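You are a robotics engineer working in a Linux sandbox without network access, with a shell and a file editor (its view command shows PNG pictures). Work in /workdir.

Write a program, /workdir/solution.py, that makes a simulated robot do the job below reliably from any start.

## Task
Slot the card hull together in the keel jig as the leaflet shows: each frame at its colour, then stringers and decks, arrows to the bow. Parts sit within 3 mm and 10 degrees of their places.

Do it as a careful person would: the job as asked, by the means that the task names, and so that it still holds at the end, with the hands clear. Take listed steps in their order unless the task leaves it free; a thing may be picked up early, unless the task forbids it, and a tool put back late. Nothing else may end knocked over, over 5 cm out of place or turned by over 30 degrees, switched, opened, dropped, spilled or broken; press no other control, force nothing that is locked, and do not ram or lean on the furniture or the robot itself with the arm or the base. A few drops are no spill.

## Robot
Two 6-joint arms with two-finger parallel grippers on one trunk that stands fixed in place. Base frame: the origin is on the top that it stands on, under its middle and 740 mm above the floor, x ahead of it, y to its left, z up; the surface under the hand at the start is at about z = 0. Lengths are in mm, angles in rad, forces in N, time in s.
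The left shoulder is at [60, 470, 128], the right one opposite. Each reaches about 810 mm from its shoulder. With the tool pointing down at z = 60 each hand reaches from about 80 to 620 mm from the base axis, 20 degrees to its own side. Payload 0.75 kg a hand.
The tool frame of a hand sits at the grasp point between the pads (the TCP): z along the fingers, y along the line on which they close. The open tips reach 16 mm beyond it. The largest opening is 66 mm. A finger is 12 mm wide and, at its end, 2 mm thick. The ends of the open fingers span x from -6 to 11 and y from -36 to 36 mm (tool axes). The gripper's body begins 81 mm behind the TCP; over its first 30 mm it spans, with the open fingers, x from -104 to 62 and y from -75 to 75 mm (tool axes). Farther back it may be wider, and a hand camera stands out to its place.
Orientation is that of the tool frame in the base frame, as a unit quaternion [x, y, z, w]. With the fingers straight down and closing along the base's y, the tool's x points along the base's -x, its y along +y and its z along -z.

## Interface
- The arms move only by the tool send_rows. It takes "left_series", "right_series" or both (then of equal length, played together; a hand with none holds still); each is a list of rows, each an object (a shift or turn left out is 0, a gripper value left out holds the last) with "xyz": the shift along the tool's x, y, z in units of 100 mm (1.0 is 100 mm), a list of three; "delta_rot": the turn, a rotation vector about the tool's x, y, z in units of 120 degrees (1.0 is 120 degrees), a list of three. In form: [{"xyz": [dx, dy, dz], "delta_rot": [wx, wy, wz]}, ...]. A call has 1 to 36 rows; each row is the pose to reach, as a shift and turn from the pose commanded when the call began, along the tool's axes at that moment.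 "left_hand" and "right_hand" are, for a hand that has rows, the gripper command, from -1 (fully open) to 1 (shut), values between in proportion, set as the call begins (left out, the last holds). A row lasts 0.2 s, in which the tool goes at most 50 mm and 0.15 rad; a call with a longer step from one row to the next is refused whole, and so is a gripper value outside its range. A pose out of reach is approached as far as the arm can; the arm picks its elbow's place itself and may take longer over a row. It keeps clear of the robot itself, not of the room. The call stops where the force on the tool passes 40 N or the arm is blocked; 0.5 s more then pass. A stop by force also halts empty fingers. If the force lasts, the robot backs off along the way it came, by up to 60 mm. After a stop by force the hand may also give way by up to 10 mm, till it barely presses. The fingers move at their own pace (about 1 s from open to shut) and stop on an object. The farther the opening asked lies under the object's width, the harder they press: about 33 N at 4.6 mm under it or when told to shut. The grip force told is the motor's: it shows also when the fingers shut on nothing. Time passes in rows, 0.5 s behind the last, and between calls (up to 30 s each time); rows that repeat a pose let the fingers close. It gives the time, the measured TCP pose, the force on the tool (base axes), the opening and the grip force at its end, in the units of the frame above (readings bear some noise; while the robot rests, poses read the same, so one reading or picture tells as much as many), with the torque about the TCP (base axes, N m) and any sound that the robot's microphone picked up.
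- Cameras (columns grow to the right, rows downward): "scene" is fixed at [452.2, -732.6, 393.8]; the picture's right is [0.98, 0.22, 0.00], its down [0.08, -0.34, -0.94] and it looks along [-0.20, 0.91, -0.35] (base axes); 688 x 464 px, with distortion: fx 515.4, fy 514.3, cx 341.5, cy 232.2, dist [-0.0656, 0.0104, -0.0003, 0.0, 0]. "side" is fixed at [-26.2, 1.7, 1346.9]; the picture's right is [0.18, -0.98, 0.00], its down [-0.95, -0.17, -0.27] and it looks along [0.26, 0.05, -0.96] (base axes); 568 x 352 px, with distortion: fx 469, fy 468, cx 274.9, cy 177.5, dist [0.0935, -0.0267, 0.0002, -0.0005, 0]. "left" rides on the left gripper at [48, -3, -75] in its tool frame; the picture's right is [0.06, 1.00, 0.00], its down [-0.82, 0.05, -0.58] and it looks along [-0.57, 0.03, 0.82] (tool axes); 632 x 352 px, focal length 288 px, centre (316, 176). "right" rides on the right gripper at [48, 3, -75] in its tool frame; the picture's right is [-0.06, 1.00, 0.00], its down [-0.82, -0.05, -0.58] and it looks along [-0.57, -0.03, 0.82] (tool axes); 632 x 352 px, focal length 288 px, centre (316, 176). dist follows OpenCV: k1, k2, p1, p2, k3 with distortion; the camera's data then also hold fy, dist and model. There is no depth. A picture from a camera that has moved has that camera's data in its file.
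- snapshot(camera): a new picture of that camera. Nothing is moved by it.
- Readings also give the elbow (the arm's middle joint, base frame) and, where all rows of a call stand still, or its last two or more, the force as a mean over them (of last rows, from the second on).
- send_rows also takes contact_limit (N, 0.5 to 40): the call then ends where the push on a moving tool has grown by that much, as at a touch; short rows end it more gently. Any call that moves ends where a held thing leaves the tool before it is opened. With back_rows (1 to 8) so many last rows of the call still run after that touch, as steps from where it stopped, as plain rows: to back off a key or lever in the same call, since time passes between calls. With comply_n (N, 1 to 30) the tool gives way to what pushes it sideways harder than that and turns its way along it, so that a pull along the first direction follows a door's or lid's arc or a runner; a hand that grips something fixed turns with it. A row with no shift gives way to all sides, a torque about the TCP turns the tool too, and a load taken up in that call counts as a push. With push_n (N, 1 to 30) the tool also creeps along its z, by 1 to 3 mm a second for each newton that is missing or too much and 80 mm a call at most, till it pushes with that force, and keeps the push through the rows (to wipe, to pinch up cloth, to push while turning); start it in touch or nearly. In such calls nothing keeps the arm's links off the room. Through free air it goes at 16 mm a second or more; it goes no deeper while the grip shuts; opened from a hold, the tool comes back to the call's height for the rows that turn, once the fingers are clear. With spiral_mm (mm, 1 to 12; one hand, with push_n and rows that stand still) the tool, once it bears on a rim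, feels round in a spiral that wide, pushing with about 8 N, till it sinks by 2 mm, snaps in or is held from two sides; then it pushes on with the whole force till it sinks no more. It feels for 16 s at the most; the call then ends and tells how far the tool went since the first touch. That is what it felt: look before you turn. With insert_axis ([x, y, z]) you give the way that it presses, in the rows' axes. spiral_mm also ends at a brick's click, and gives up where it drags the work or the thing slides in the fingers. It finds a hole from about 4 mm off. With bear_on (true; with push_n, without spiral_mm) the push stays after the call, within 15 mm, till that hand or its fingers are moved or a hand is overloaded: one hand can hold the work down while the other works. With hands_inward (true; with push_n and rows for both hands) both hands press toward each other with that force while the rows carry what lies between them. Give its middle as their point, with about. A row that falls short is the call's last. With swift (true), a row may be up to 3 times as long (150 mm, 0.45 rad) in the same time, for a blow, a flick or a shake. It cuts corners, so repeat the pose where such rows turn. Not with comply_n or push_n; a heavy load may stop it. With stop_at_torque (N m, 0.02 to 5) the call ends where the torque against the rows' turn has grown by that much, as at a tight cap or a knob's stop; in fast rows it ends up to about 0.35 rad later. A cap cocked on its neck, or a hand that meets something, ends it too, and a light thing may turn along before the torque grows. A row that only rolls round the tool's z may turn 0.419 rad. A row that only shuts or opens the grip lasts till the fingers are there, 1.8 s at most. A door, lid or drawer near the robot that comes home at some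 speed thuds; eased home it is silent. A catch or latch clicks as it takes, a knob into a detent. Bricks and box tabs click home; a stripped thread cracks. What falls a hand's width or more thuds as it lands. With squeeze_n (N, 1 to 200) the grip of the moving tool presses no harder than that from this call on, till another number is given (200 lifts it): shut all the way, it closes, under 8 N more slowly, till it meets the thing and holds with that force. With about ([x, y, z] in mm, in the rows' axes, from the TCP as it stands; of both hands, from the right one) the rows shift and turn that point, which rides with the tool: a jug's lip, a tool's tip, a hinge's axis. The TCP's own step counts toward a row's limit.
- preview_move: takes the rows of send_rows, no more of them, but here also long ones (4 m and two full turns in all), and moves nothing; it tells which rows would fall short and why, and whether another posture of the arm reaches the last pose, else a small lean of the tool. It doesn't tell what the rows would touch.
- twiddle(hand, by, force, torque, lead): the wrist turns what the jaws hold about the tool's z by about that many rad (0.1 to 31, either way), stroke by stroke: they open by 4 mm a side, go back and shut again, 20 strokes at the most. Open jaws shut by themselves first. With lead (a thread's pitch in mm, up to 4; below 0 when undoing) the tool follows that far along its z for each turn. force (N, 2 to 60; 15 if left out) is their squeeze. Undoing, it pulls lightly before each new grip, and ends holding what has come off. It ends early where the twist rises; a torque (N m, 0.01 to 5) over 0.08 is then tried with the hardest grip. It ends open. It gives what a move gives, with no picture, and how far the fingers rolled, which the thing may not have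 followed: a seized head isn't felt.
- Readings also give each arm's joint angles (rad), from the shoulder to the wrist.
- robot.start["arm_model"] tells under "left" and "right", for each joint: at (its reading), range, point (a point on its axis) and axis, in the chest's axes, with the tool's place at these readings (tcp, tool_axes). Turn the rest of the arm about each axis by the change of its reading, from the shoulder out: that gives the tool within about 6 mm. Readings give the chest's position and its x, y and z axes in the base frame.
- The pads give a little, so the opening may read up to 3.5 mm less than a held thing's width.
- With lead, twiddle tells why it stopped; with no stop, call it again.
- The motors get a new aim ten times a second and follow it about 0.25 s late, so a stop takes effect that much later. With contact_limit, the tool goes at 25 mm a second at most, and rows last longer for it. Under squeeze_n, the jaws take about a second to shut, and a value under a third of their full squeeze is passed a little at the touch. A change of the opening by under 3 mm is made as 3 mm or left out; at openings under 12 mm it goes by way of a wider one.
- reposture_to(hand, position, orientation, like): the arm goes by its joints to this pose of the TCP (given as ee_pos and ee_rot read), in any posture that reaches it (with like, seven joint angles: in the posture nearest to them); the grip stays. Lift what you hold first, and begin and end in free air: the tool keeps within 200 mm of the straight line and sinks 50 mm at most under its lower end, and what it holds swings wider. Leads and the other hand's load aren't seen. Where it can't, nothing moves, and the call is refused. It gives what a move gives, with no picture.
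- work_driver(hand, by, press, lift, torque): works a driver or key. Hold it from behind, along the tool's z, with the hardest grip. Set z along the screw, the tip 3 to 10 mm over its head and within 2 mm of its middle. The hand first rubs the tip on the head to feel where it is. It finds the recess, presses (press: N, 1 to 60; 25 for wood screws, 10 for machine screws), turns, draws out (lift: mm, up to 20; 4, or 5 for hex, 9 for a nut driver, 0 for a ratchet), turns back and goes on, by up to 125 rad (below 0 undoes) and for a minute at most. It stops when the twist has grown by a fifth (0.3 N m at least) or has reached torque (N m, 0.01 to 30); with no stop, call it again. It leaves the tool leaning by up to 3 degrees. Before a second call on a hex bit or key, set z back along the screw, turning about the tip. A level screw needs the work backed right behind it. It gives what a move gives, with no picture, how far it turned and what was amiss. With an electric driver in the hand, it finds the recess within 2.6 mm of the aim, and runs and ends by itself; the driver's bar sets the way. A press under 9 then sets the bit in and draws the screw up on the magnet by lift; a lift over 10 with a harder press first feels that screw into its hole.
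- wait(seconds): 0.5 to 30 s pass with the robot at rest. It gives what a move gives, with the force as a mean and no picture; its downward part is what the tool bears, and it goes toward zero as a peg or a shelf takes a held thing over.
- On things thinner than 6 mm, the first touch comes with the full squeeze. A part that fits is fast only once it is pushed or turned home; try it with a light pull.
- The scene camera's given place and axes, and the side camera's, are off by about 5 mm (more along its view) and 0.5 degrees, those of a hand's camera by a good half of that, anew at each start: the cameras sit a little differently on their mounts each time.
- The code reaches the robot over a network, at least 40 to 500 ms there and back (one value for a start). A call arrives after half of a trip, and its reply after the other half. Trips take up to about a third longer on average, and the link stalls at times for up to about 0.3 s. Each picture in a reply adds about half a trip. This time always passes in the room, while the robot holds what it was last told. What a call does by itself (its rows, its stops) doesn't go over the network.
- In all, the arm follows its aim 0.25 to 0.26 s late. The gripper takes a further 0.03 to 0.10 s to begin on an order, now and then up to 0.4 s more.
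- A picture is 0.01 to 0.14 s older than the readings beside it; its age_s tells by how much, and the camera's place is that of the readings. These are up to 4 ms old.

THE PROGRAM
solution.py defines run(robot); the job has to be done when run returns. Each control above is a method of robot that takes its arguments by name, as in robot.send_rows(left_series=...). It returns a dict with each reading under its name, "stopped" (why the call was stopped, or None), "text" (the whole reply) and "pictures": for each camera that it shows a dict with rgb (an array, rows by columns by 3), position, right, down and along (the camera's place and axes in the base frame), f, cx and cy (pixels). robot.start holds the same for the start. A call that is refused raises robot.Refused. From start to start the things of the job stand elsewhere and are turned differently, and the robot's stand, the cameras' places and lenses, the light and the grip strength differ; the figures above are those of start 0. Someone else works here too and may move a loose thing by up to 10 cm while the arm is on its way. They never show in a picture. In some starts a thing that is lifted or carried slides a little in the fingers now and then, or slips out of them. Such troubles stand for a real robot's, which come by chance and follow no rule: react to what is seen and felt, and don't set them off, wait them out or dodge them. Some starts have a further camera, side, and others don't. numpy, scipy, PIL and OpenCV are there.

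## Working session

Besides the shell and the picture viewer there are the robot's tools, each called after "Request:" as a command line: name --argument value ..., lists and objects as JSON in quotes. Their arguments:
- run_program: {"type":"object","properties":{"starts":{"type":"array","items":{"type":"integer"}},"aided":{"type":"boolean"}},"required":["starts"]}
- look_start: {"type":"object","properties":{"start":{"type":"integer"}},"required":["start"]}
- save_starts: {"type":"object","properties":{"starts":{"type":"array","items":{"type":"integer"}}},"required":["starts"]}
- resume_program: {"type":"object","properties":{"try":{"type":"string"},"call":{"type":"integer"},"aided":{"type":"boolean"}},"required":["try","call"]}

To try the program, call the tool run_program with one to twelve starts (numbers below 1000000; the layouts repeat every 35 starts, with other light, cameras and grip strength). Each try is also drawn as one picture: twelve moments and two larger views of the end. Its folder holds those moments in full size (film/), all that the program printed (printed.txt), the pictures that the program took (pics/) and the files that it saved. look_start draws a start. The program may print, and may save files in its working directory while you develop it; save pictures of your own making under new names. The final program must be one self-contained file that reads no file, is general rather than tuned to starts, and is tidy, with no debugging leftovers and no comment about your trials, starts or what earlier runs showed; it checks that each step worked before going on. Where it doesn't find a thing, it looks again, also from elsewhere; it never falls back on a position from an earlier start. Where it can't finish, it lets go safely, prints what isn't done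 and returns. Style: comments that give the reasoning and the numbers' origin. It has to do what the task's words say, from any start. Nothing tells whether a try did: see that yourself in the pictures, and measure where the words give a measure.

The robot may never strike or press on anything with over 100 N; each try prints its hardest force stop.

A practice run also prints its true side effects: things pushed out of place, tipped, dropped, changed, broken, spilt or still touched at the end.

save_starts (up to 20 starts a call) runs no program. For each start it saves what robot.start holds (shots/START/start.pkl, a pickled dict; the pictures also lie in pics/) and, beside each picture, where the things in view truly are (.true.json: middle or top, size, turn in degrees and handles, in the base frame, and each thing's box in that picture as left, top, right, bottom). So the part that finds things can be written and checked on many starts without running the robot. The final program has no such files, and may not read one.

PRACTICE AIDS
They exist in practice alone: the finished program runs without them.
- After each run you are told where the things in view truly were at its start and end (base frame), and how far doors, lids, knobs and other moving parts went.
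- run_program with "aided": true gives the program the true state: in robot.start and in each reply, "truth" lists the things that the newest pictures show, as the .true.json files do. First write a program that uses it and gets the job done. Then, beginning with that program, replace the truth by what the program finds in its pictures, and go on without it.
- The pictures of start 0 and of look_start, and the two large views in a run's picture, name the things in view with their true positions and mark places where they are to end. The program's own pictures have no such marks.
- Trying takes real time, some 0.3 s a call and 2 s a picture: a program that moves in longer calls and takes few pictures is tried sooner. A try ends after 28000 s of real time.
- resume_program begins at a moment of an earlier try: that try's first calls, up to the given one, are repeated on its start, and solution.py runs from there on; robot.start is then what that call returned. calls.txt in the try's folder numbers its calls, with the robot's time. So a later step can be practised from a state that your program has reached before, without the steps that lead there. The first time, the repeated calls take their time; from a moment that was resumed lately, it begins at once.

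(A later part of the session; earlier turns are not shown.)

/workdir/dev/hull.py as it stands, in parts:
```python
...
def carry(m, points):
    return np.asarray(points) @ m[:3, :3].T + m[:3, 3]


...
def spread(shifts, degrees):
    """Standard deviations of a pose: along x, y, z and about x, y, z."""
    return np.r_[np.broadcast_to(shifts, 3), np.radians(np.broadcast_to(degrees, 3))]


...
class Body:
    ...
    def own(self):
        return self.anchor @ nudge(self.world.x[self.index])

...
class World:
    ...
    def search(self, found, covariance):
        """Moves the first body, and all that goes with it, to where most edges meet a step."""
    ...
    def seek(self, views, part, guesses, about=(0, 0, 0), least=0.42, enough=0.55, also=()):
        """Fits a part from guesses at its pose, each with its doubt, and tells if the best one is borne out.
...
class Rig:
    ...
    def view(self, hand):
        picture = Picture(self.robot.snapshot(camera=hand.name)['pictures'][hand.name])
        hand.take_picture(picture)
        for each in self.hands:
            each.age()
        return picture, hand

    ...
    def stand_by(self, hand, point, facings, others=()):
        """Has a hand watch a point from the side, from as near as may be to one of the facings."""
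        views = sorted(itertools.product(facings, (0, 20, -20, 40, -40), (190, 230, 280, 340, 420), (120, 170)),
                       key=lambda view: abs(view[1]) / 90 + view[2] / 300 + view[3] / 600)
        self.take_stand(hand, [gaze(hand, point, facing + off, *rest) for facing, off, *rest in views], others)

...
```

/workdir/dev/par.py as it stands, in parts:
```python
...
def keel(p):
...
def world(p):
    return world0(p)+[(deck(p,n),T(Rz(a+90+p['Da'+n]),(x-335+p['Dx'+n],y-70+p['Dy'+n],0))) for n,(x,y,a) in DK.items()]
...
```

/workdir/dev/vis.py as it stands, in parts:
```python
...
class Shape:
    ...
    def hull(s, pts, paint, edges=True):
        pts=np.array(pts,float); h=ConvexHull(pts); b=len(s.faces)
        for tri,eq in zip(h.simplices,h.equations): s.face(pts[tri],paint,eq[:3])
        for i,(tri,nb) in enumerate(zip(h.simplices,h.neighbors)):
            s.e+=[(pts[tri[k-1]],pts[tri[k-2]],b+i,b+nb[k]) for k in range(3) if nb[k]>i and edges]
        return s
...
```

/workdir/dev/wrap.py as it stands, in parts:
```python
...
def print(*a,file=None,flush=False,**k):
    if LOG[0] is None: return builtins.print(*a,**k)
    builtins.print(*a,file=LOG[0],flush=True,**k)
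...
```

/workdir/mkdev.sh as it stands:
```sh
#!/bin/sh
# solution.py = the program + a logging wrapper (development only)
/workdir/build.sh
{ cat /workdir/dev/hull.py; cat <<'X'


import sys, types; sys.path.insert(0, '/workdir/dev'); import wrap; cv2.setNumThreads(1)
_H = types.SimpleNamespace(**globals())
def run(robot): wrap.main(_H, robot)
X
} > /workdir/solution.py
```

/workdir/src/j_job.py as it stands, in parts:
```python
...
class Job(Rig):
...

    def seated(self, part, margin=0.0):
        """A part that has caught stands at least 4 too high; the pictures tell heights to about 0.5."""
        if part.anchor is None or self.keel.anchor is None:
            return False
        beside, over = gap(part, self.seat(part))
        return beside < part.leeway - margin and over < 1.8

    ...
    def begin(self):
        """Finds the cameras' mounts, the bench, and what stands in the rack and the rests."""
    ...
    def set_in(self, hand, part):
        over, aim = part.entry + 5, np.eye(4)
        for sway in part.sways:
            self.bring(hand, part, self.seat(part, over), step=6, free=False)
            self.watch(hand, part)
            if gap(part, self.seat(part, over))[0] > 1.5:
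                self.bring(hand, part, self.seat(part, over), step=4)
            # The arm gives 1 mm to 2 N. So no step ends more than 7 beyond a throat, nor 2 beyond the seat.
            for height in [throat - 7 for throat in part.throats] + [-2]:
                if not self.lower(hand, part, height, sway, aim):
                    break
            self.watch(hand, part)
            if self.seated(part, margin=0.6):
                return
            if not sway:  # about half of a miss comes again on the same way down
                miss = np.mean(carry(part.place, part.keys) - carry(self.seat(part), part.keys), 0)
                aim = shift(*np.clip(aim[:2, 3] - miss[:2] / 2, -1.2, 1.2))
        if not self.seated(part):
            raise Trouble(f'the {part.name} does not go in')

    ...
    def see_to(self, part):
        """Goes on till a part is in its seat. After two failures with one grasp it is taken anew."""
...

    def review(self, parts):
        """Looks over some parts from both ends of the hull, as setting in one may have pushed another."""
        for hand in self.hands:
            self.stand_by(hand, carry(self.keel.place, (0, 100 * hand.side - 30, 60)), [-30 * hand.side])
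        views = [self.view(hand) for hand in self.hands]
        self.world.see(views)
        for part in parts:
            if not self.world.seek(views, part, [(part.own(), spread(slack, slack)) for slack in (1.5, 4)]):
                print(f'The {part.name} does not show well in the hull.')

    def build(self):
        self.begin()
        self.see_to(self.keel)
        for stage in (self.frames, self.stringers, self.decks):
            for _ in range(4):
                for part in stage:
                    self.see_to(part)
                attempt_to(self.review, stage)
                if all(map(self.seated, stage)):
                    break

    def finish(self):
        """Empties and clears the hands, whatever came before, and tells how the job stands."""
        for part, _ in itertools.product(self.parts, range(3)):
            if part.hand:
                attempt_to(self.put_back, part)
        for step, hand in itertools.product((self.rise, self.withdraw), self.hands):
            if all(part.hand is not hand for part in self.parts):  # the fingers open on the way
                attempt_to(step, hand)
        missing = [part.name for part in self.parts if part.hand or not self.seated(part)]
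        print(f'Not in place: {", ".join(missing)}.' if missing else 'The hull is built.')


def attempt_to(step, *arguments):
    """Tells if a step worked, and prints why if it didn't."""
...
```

View /workdir/runs/014_start35/film.png

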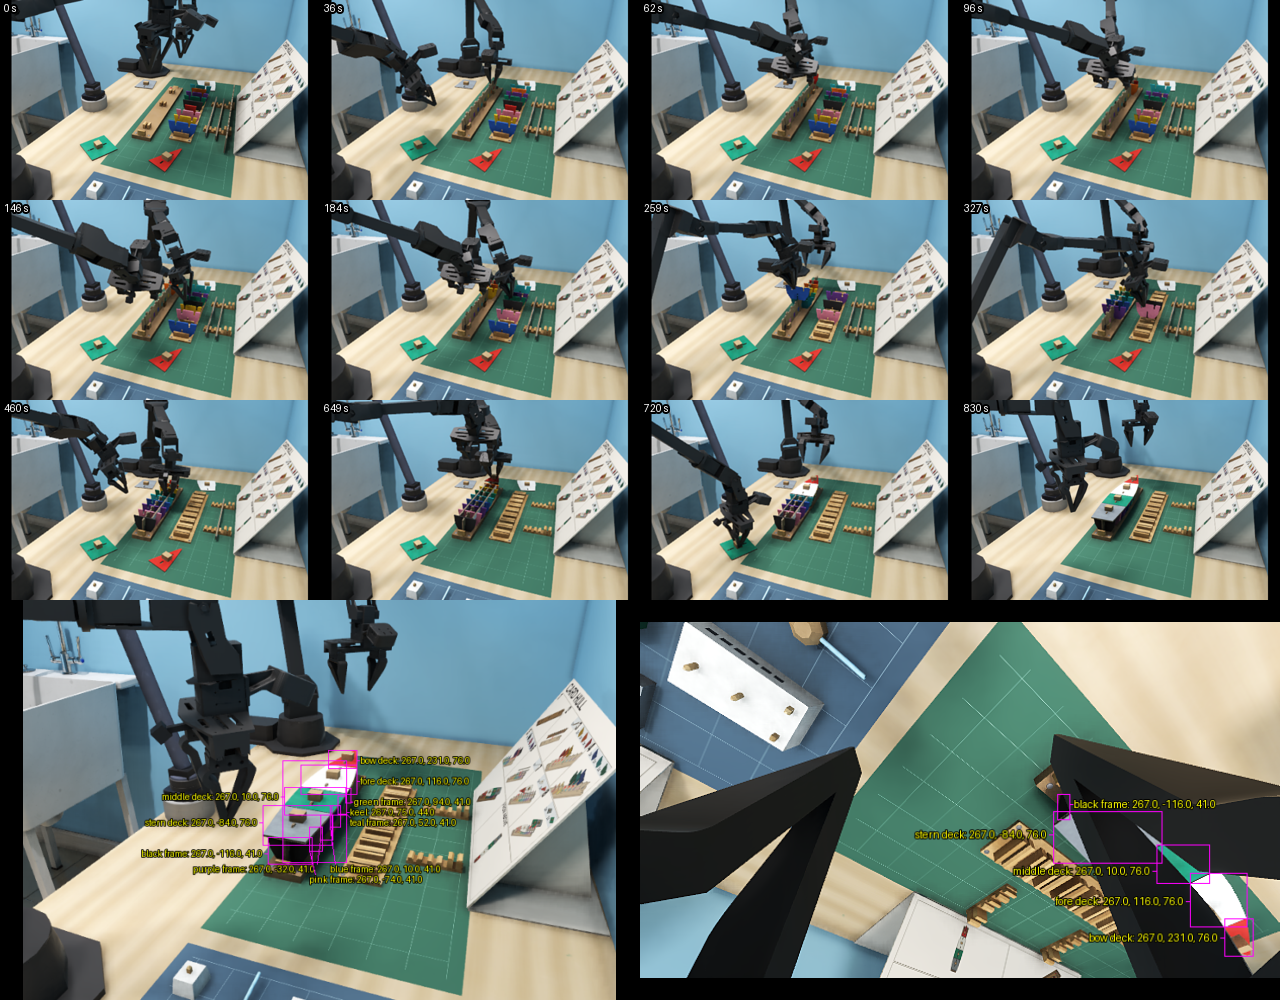

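```bash
cd /workdir && cat > dev/stat.py <<'E'
import sys,re,os,numpy as np
for f in sys.argv[1:]:
    p=f+'/log.txt' if os.path.exists(f+'/log.txt') else f+'/printed.txt'
    held=None; n={}; out=[]; part=None; sup=[]
    for l in open(p):
        if l.startswith('PICK'): held=1; part=' '.join(l.split()[3:5])
        if l.startswith('LET_GO'): held=None
        if l.startswith('SET_IN'): held=2
        m=re.search(r'see (\d+)[lr] \d+[lr].*by \[(.*?)\]',l)
        if m and held:
            v=np.array(m[2].split(),float)
            if held==2: n[part]=n.get(part,0)+.5
            if abs(v[:3]).max()>2.2 or abs(v[3:]).max()>3: out.append(f'{part}@{m[1]}{"*" if held==1 else ""} {v.tolist()}')
    print(f,{k:int(v) for k,v in n.items() if v>1})
    for o in out: print('     ',o)
E
mv dev/stat.py dev/st.py; python3 dev/st.py runs/014_* runs/013_*
```

```text
runs/014_start35 {'bow deck': 4, 'fore deck': 2, 'middle deck': 4}
      near stringer@145* [0.0, -3.7, 0.2, 0.2, -0.1, 0.1]
runs/014_start64 {'far stringer': 2, 'bow deck': 4, 'fore deck': 2, 'middle deck': 2, 'stern deck': 4}
      bow deck@179* [-0.1, 0.4, -2.7, 0.5, 0.0, -0.0]
      bow deck@183 [-0.2, 0.7, 2.9, 1.0, 0.6, 0.1]
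runs/014_start67 {'orange frame': 1, 'far stringer': 3, 'middle deck': 4, 'stern deck': 3}
      keel grasp@4* [-0.5, 1.6, -4.3, 2.2, 0.2, -0.3]
      keel grasp@4* [-0.3, 3.2, -7.1, 4.7, 0.1, -0.1]
      teal frame@68* [-2.7, -0.5, -2.4, -0.5, 3.3, -0.2]
      middle deck@224 [-0.0, -0.9, 2.9, -0.7, 0.1, -0.1]
      stern deck@254 [-0.0, -1.1, 1.6, -5.3, 0.2, -0.0]
runs/014_start9 {'red frame': 3, 'orange frame': 5, 'far stringer': 2, 'bow deck': 2, 'fore deck': 4}
      red frame@160* [2.5, -0.1, 0.1, -0.2, -1.5, 0.5]
      fore deck@246 [-0.1, 0.9, 0.5, 4.1, 0.2, 0.1]
      stern deck@270* [0.0, 0.3, -2.9, 1.8, -0.0, 0.2]
runs/013_start0 {'near stringer': 3, 'bow deck': 2, 'fore deck': 5, 'stern deck': 2}
      keel grasp@4* [-0.4, 0.6, -8.9, 0.3, 0.1, -0.1]
      near stringer@135 [-0.1, -3.0, -0.2, 0.0, 0.2, -0.1]
      bow deck@159* [-0.0, 0.3, -4.3, 0.4, -0.2, -0.1]
      fore deck@191 [-0.1, 1.2, 1.9, 5.4, 0.3, 0.6]
runs/013_start1 {'keel grasp': 2, 'orange frame': 2, 'bow deck': 2, 'stern deck': 2}
      keel grasp@8 [-0.2, -1.2, 4.8, -2.2, 0.3, 0.0]
runs/013_start11 {'orange frame': 2, 'yellow frame': 2, 'stern deck': 2}
runs/013_start12 {'fore deck': 3, 'stern deck': 2}
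      fore deck@168 [-0.0, -0.8, 1.1, -4.7, 0.1, 0.0]
runs/013_start17 {}
      keel grasp@4* [0.1, 3.6, 0.7, -1.1, 0.4, 0.3]
      red frame@15* [-0.5, 0.2, 3.1, 0.1, 0.1, 0.2]
runs/013_start2 {'keel grasp': 3}
      keel grasp@8 [-0.6, -0.8, 3.8, -1.7, 0.9, -0.0]
      keel grasp@12 [-0.2, -1.3, 5.0, -2.2, 0.1, -0.1]
runs/013_start29 {}
runs/013_start3 {'orange frame': 2}
runs/013_start30 {'orange frame': 2, 'fore deck': 4, 'middle deck': 2}
      black frame@103* [-1.2, -0.2, 3.4, -0.2, -0.3, -0.3]
      near stringer@125* [-0.1, 4.9, 1.0, -0.2, 0.0, -0.0]
runs/013_start32 {'purple frame': 4}
runs/013_start5 {'red frame': 2, 'fore deck': 3, 'stern deck': 2}
      bow deck@152* [-0.2, 2.5, 0.5, 0.6, 0.1, 0.2]
runs/013_start7 {'orange frame': 2, 'fore deck': 2, 'middle deck': 6}
      fore deck@168 [-0.0, 1.0, 0.5, 4.2, 0.1, -0.2]
      middle deck@184 [0.0, -1.6, 1.7, -6.5, -0.1, -0.1]
      middle deck@186 [-0.0, -0.6, 0.3, -3.1, 0.1, -0.0]
      stern deck@212* [0.1, 0.9, -0.7, -4.0, -0.2, -0.3]
      stern deck@212* [0.1, -1.7, 1.1, -15.2, -0.3, -0.1]
      stern deck@212* [0.1, -2.7, 0.7, -16.6, -0.5, -0.7]
      stern deck@212* [0.0, -3.2, 0.8, -17.0, -0.4, -0.8]
```

```bash
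cd /workdir && awk '/FIT_IN.*red frame/,/FIT_IN.*yellow/' runs/014_start9/log.txt | cut -c1-200 | head -90; grep -n "red frame" runs/014_start9/log.txt | head -20
```

```text
FIT_IN [c27] red frame
PICK [c27] left red frame  grasp [-13.   0.  40.] z [0.34, 0.0, -0.94]
    53.9 c28 l 17 to [-15.4 -39.9 105. ] miss [-0.2 -0.6 -0.6 -0.1  0.3 -0.2] open 65.5 grip 0.0 F [-8. 24. -4.]
      see 12l 0.70/510 0.1s (0.4 0.1) | red 0.76/50 by [-0.2  0.2  0.1  0.4  0.2  0.2] at [ -0.2 -39.8   6.1] 0.4
    56.0 c30 l  3 to [-15.5 -40.2  87.1] miss [-0.   0.2 -1.9  0.1  0.2 -0.3] open 22.3 grip 0.2 F [ 2. -4.  6.]
      see 13l 0.72/501 0.1s (0.1 0.0) | red 0.72/59 by [ 0.  -0.2  0.1 -0.3 -0.  -0.2] at [ -0.2 -40.1   6.1] 0.2
    58.4 c32 l  4 to [-15.5 -40.1  62.1] miss [-0.6  0.4 -0.8  0.4  0.2 -0.4] open 22.3 grip 0.2 F [ 1. -5.  7.]
      see 14l 0.72/605 0.1s (0.2 0.1)
    61.2 c34 l  2 to [-15.6 -40.1  62.2] miss [ 0.7 -0.4  1.3 -0.  -0.1  0.3] open 22.3 grip 0.0 F [-3.  8. -6.]
    63.3 c35 l  6 to [-14.9 -40.5  63.5] miss [ 0.2 -0.2  0.5 -0.1 -0.1 -0. ] open 3.2 grip 29.1 F [0. 2. 0.]
    65.6 c36 l  5 to [-14.7 -40.7  89. ] miss [-1.3 -0.7 -1.1 -0.2  0.4  0.2] open 3.2 grip 28.4 F [-1.  1. -9.]
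    67.7 c37 l  6 to [-16.  -41.5 146.4] miss [-0.7 -1.  -0.4 -0.4  0.1  0.2] open 3.2 grip 29.4 F [-0.  1. -9.]
    70.9 c38 l 12 to [-132.4  149.3  146.2] miss [ 0.3  0.4 -0.4 -0.  -0.1  0. ] open 3.2 grip 29.5 F [  4. -14.   3.]
    74.1 c39 r 11 to [-111.7    0.9  142.3] miss [-0.7 -2.1  0.2  0.1  0.1 -0.1] open 66.0 grip 0.1 F [ -7. -12.  -2.]
      see 15r 16l 0.73/258 0.74/432 0.2s (0.9 0.7) (1.0 0.1) | hull [ 0.  -0.7  0.   0.1] | red 0.76/38 0.72/40 by [ 0.4  0.1  0.1  0.2 -0.2  0.1] off [-0.7  0.4 71.9  0.2 -0.4 -0. ]
SET_IN [c41] left red frame
    77.6 c42 l  4 to [-132.6  149.4  128.3] miss [ 0.   0.2 -1.2  0.3 -0.2 -0.3] open 3.2 grip 28.6 F [-0. -2.  7.]
      see 17r 18l 0.71/245 0.71/425 0.2s (0.1 0.0) (0.3 0.0) | hull [-0.  -0.7  0.1  0.1] | red 0.81/37 0.74/44 by [-0.1  0.   0.   0.   0.   0.2] off [-0.2  0.4 53.8  0.3 -0.1 -0.2]
    81.3 c45 l  6 to [-132.5  149.4  108.3] miss [-0.5  0.3 -0.7  0.2 -0.1 -0.3] open 3.2 grip 29.0 F [-0. -2.  8.]
    83.4 c46 l  6 to [-132.5  149.4   88.3] miss [-0.3 -0.1 -0.4  0.4  0.1 -0.1] open 3.2 grip 28.8 F [-0. -1.  6.]
    85.5 c47 l  6 to [-132.5  149.4   71.3] miss [ 0.1 -0.2  2.1  0.2 -0.1 -0.2] open 3.2 grip 29.2 F [-2. -2. 15.]
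      see 19r 20l 0.71/237 0.66/249 0.2s (0.2 0.0) (0.2 0.1) | hull [-0.1 -0.7 -0.   0.8] | red 0.77/17 0.72/37 by [-0.2  0.1 -0.5 -0.2  0.6  0.3] off [-0.1 -0.2 -0.2 -0.  -0.2  0.2]
LET_GO [c49] left red frame keel
    89.1 c50 l  6 to [-132.5  149.    73.3] miss [-0.5  0.2 -1.8  0.   0.3  0.1] open 16.1 grip 0.1 F [-0.  0. -4.]
    90.8 c51 l  3 to [-133.1  149.2   86.5] miss [ 0.  -0.4 -0.5 -0.1 -0.1  0.5] open 16.1 grip 0.1 F [  2.   1. -10.]
    92.5 c52 l  4 to [-133.   148.8  115. ] miss [ 0.2 -0.5 -0.2  0.1 -0.   0.2] open 16.1 grip 0.0 F [  1.  -1. -10.]
      see 21r 22l 0.74/244 0.71/434 0.2s (0.1 0.0) (0.1 0.1) | hull [-0.1 -0.7 -0.   0.1] | red 0.73/26 0.74/45 by [ 0.2  0.3  0.5  0.4 -0.1 -0.1] off [ 0.2  0.1  0.3  0.3 -0.3  0. ]
FIT_IN [c54] orange frame
    96.0 c55 r  5 to [-112.2  -88.7  136.4] miss [-0.3  0.8  1.2 -0.1 -0.4  0.2] open 66.0 grip 0.1 F [ 6. 12. -0.]
PICK [c55] left orange frame  grasp [-13.   0.  40.] z [0.34, 0.0, -0.94]
    98.2 c56 l  7 to [-15.5 120.  105. ] miss [-1.1 -1.6  0.4 -0.1  0.  -0.2] open 66.0 grip 0.0 F [-8. 11. -1.]
      see 23l 0.71/488 0.1s (0.2 0.1) | orange 0.64/62 by [ 0.1  0.3  0.1  0.3 -0.1  0.3] at [  0.1 120.2   6.1] 0.1
   100.4 c58 l  3 to [-15.5 119.8  87. ] miss [ 0.  -0.2 -0.8  0.2  0.  -0.3] open 21.6 grip 0.1 F [-0. -2.  7.]
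      see 24l 0.70/426 0.1s (0.3 0.0) | orange 0.61/73 by [ 0.6 -0.1 -0.  -0.1 -0.4  0. ] at [  0.7 120.1   6.1] 0.1
   103.1 c60 l  5 to [-15.2 119.8  61.9] miss [-0.6  0.  -0.7  0.2  0.4 -0.1] open 21.6 grip 0.1 F [ 2. -2.  6.]
      see 25l 0.72/478 0.1s (0.2 0.0)
   106.0 c62 l  6 to [-16.3 120.1  60.8] miss [-0.1 -0.3 -0.2 -0.1 -0.3  0.2] open 3.0 grip 28.6 F [ 2. -2.  0.]
   108.1 c63 l  5 to [-16.4 119.8  85.7] miss [-0.1  0.5  0.5 -0.1  0.1  0.5] open 3.0 grip 28.8 F [ -0.   1. -10.]
   110.2 c64 l  6 to [-16.5 120.2 143.8] miss [ 0.1 -0.1  1.  -0.1 -0.1  0.4] open 3.0 grip 28.8 F [ 2.  1. -9.]
   112.5 c65 l  7 to [-134.2  107.3  143.8] miss [ 0.8  0.8 -0.   0.   0.  -0. ] open 3.0 grip 29.0 F [  4. -16.  -0.]
   113.7 c66 r  1 to [-112.2  -88.7  136.4] miss [-0.5  0.2  0.2  0.1  0.  -0.2] open 66.0 grip 0.2 F [ -8. -10.  -1.]
      see 26r 27l 0.70/385 0.71/487 0.2s (0.6 0.3) (0.3 0.1) | hull [-0.1 -0.7  0.   0.1] | orange 0.67/36 0.67/58 by [-0.9 -0.3  0.3 -0.4  0.8 -0.2] off [-1.2  0.8 72.8 -0.3  1.2 -0.3]
SET_IN [c68] left orange frame
   117.4 c69 l  5 to [-134.1  107.2  125.2] miss [-0.2  1.1 -0.8  0.1  0.1 -0.1] open 3.0 grip 28.8 F [ 1. -2.  8.]
      see 28r 29l 0.70/378 0.74/459 0.2s (0.2 0.0) (0.1 0.0) | hull [-0.1 -0.7  0.   0.1] | orange 0.78/34 0.63/58 by [-0.   0.1  0.2  0.1 -0.1  0.1] off [-1.1  1.  53.8  0.2  0.1 -0.1]
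   120.9 c72 l  6 to [-134.   107.2  105. ] miss [-0.3  0.9 -0.6  0.1 -0.1 -0.1] open 3.0 grip 29.0 F [ 0. -2.  6.]
   123.1 c73 l  6 to [-134.   107.2   85. ] miss [-0.1  0.3 -0.2  0.1 -0.1 -0.1] open 3.0 grip 29.1 F [-0. -2.  7.]
   125.2 c74 l  6 to [-134.1  107.2   68.1] miss [ 0.6  0.1  2.1 -0.2 -0.2 -0.3] open 3.0 grip 28.6 F [-1. -2. 12.]
      see 30r 31l 0.70/351 0.68/359 0.2s (0.2 0.0) (0.2 0.1) | hull [-0.2 -0.7 -0.1  0.8] | orange 0.69/24 0.53/54 by [-0.2  0.7 -0.2  0.7  0.3  0.3] off [-0.   0.3 -0.   0.6 -0.7 -0.1]
      see 30r 31l 0.70/352 0.68/359 0.2s (0.2 0.0) (0.2 0.1) | hull [-0.2 -0.7 -0.1  0.8] | orange 0.66/26 0.54/53 by [-0.2  0.7 -0.2  0.7  0.3  0.2] off [-0.   0.2  0.   0.6 -0.7 -0.1]
      see 30r 31l 0.70/351 0.68/360 0.2s (0.2 0.0) (0.2 0.1) | hull [-0.2 -0.7 -0.1  0.8] | orange 0.68/27 0.52/55 by [-0.3  0.7 -0.3  0.8  0.4  0.2] off [-0.1  0.3 -0.   0.7 -0.7 -0.1]
      see 30r 31l 0.70/349 0.68/360 0.2s (0.2 0.0) (0.2 0.1) | hull [-0.2 -0.7 -0.1  0.8] | orange 0.69/27 0.55/55 by [-0.2  0.7 -0.3  0.7  0.3  0.3] off [ 0.   0.3 -0.1  0.6 -0.7 -0.1]
LET_GO [c76] left orange frame keel
   129.4 c77 l  6 to [-134.1  107.    70.1] miss [-0.1  0.1 -1.4  0.1  0.1  0.3] open 16.1 grip 0.0 F [ 0. -1. -2.]
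   131.2 c78 l  3 to [-134.2  107.1   83.7] miss [-0.  -0.3 -0.2 -0.1 -0.1  0.3] open 16.1 grip 0.0 F [  0.   1. -10.]
   132.9 c79 l  4 to [-134.2  106.9  115. ] miss [ 0.3  0.   0.5 -0.  -0.1  0.4] open 16.1 grip 0.0 F [  1.   0. -10.]
      see 32r 33l 0.69/351 0.72/505 0.2s (0.0 0.0) (0.3 0.0) | hull [-0.2 -0.7 -0.1  0.1] | orange 0.68/37 0.65/63 by [-0.  -0.2  0.5 -0.2  0.6  0.3] off [-0.   0.1  0.4  0.4 -0.1  0.2]
FIT_IN [c81] yellow frame
FIT_IN [c350] red frame
PICK [c350] left red frame  grasp [-13.   0.  40.] z [0.34, 0.0, -0.94]
   573.8 c351 l  7 to [-135.5  149.9  105. ] miss [-0.4 -0.6 -0.1 -0.   0.  -0.1] open 65.8 grip 0.0 F [-5. 11.  0.]
      see 144l 0.66/392 0.1s (0.2 0.1) | red 0.71/56 by [ 1.4 -0.5  0.  -0.1 -0.2  0.4] off [-1.7  0.8  1.5  1.2  0.8  0.3]
   575.9 c353 l  2 to [-134.3  149.4   98.4] miss [ 0.7  0.  -0.8  0.2 -0.2 -0.1] open 22.3 grip 0.0 F [-1.  0.  4.]
      see 145l 0.69/325 0.1s (0.3 0.0) | red 0.68/52 by [-0.3 -0.1 -0.  -0.1  0.1 -0. ] off [-2.   0.7  1.5  1.1  0.9  0.3]
   578.5 c355 l  4 to [-134.6  149.3   73.4] miss [ 0.1 -0.4 -0.1  0.3 -0.  -0.4] open 22.3 grip 0.1 F [-1. -2.  8.]
      see 146l 0.63/322 0.1s (0.2 0.0)
   581.3 c357 l  6 to [-134.7  149.    73.4] miss [ 0.3  0.  -0.1 -0.1 -0.2  0.3] open 3.2 grip 29.0 F [ 1.  3. -0.]
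   583.4 c358 l  5 to [-134.3  149.    98.3] miss [ 0.4 -0.1  0.3 -0.2  0.1  0.3] open 3.2 grip 29.0 F [  0.  -0. -10.]
   585.3 c359 l  5 to [-133.9  148.9  145.4] miss [-0.8 -0.2  0.9 -0.1  0.1  0.1] open 3.2 grip 28.8 F [-1. -1. -9.]
   586.5 c360 l  2 to [-133.4  149.8  145.1] miss [-0.   0.9  0.4  0.1  0.1  0.2] open 3.2 grip 29.4 F [  4. -13.   1.]
   589.9 c361 r 11 to [-112.   -46.2  136.3] miss [-1.  -0.4 -0.2  0.  -0.3  0.4] open 66.0 grip 0.1 F [ -7. -11.  -2.]
      see 147r 148l 0.66/495 0.72/578 0.2s (0.6 0.5) (0.0 0.1) | hull [-0.1 -0.5 -0.1 -0.1] | red 0.77/32 0.75/36 by [ 1.4 -0.1 -0.7 -0.2 -0.7  0.4] off [ 0.5  1.2 72.6 -0.2 -0.8  0.3]
SET_IN [c363] left red frame
   593.4 c364 l  4 to [-134.1  149.6  127.9] miss [-1.4  0.3 -0.3  0.1 -0.1  0. ] open 3.2 grip 29.2 F [-1. -2.  7.]
      see 149r 150l 0.66/494 0.70/484 0.2s (0.1 0.1) (0.2 0.1) | hull [-0.1 -0.5 -0.1 -0.1] | red 0.77/30 0.76/36 by [-0.1  0.1  0.1  0.1  0.   0.2] off [-1.8  0.4 54.5  0.2 -0.   0.2]
   596.8 c367 l  2 to [-134.1  149.7  127.8] miss [-0.4 -0.  -0.2 -0.1  0.1 -0.1] open 3.2 grip 29.0 F [ 1. -7. -4.]
   599.8 c368 l  6 to [-134.1  149.7  107.8] miss [ 0.4  0.4 -0.4  0.2 -0.  -0.1] open 3.2 grip 30.0 F [ 0. -2.  8.]
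   601.9 c369 l  6 to [-134.1  149.7   87.8] miss [-0.2  0.9 -0.2  0.1 -0.1  0.1] open 3.2 grip 29.2 F [ 2. -1.  8.]
   603.9 c370 l  6 to [-134.1  149.7   70.8] miss [ 0.1  0.5  2.3 -0.2 -0.2 -0. ] open 3.2 grip 29.5 F [-3.  4. 12.]
      see 151r 152l 0.66/491 0.66/259 0.2s (0.2 0.0) (0.4 0.1) | hull [-0.1 -0.2 -0.2  0.8] | red 0.78/8 0.74/31 by [-0.5  0.2 -0.1  0.1  0.4 -0.2] off [-0.5 -0.3  0.4 -0.2 -0.5 -0.2]
LET_GO [c372] left red frame keel
   607.5 c373 l  6 to [-134.3  149.8   73.2] miss [ 0.3  0.1 -1.6  0.3 -0.   0.1] open 16.1 grip 0.0 F [ 2. -8. -0.]
   609.2 c374 l  3 to [-134.   149.9   86.5] miss [ 0.3 -0.2  0.2 -0.  -0.1  0.4] open 16.1 grip 0.1 F [  1.  -0. -10.]
   610.9 c375 l  4 to [-133.7  149.7  115. ] miss [ 0.4 -0.4 -0.4  0.  -0.1  0.3] open 16.1 grip 0.0 F [  1.   0. -10.]
      see 153r 154l 0.66/491 0.68/456 0.2s (0.1 0.0) (0.6 0.1) | hull [-0.1 -0.2 -0.2  0. ] | red 0.81/14 0.71/50 by [ 0.1  0.4 -0.1  0.6  0.8 -0.1] off [-0.4  0.1  0.2  0.4  0.3 -0.2]
REVIEW [c377] 
   614.5 c378 l  6 to [-213.2  135.2  155.8] miss [ 0.4 -0.1  0.1  0.1  0.1  0.2] open 66.0 grip 0.1 F [ -0. -12.   1.]
   617.9 c379 r 11 to [-211.8 -186.1  151.5] miss [ 0.4 -0.6 -0.3 -0.2 -0.  -0.2] open 66.0 grip 0.1 F [ 0. 12. -2.]
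      see 155l 156r 0.71/550 0.68/527 0.2s (0.8 0.1) (1.1 0.3)
      see 155l 156r 0.71/554 0.69/522 0.2s (0.1 0.0) (0.0 0.0) | red 0.63/40 by [-0.8  0.5  0.   0.5  0.3 -0.1] off [-1.2  0.8  0.   1.   0.6 -0.4]
31:FIT_IN [c27] red frame
32:PICK [c27] left red frame  grasp [-13.   0.  40.] z [0.34, 0.0, -0.94]
46:SET_IN [c41] left red frame
53:LET_GO [c49] left red frame keel
382:FIT_IN [c350] red frame
383:PICK [c350] left red frame  grasp [-13.   0.  40.] z [0.34, 0.0, -0.94]
396:SET_IN [c363] left red frame
404:LET_GO [c372] left red frame keel
422:FIT_IN [c381] red frame
423:PICK [c381] left red frame  grasp [-13.   0.  40.] z [0.34, 0.0, -0.94]
436:SET_IN [c394] left red frame
444:LET_GO [c403] left red frame keel
869:END red frame [212.8 172.4  41.4] off [-0.8  0.4 -0.1  0.8  0.7 -1.3]
```

```bash
cd /workdir && python3 - <<'E'
def sub(f,a,b,n=1):
    s=open(f).read(); assert s.count(a)==n,(f,a,s.count(a)); open(f,'w').write(s.replace(a,b))
f='src/j_job.py'
sub(f,'''    def seated(self, part, margin=0.0):''','''    def seated(self, part, slack=0.0):''')
sub(f,"return beside < part.leeway - margin and over < 1.8","return beside < part.leeway + slack and over < 1.8 + max(slack, 0)")
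sub(f,"if self.seated(part, margin=0.6):","if self.seated(part, slack=-0.6):")
s=open(f).read()
a=s.index('    def review(self'); b=s.index('    def finish(')
s=s[:a]+'''    def review(self, parts):
        """Looks at some parts from both ends of the hull, as setting in one may have pushed another."""
        for hand in self.hands:
            self.stand_by(hand, carry(self.keel.place, (0, 100 * hand.side - 30, 60)), [-30 * hand.side])
        views = [self.view(hand) for hand in self.hands]
        for part in parts:
            if not self.world.seek(views, part, [(part.own(), spread(by, by)) for by in (1.5, 4)], also=[self.keel]):
                print(f'The {part.name} does not show well in the hull.')

    def astray(self, parts):
        """Those that are clearly not in place: the review sees them from farther off than the work did."""
        return [part for part in parts if part.hand or not self.seated(part, slack=0.7)]

    def build(self):
        self.begin()
        for part in [self.keel] + self.frames:
            self.see_to(part)
        for stage in (self.stringers, self.decks):
            for _ in range(4):
                for part in self.astray(stage):
                    self.see_to(part)
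                attempt_to(self.review, stage)
                if not self.astray(stage):
                    break

'''+s[b:]
open(f,'w').write(s)
sub(f,"        missing = [part.name for part in self.parts if part.hand or not self.seated(part)]\n        print(f'Not in place: {\", \".join(missing)}.' if missing else 'The hull is built.')",
"        missing = ', '.join(part.name for part in self.astray(self.parts))\n        print(f'Not in place: {missing}.' if missing else 'The hull is built.')")
E
./mkdev.sh
```

```text
(no output)
```

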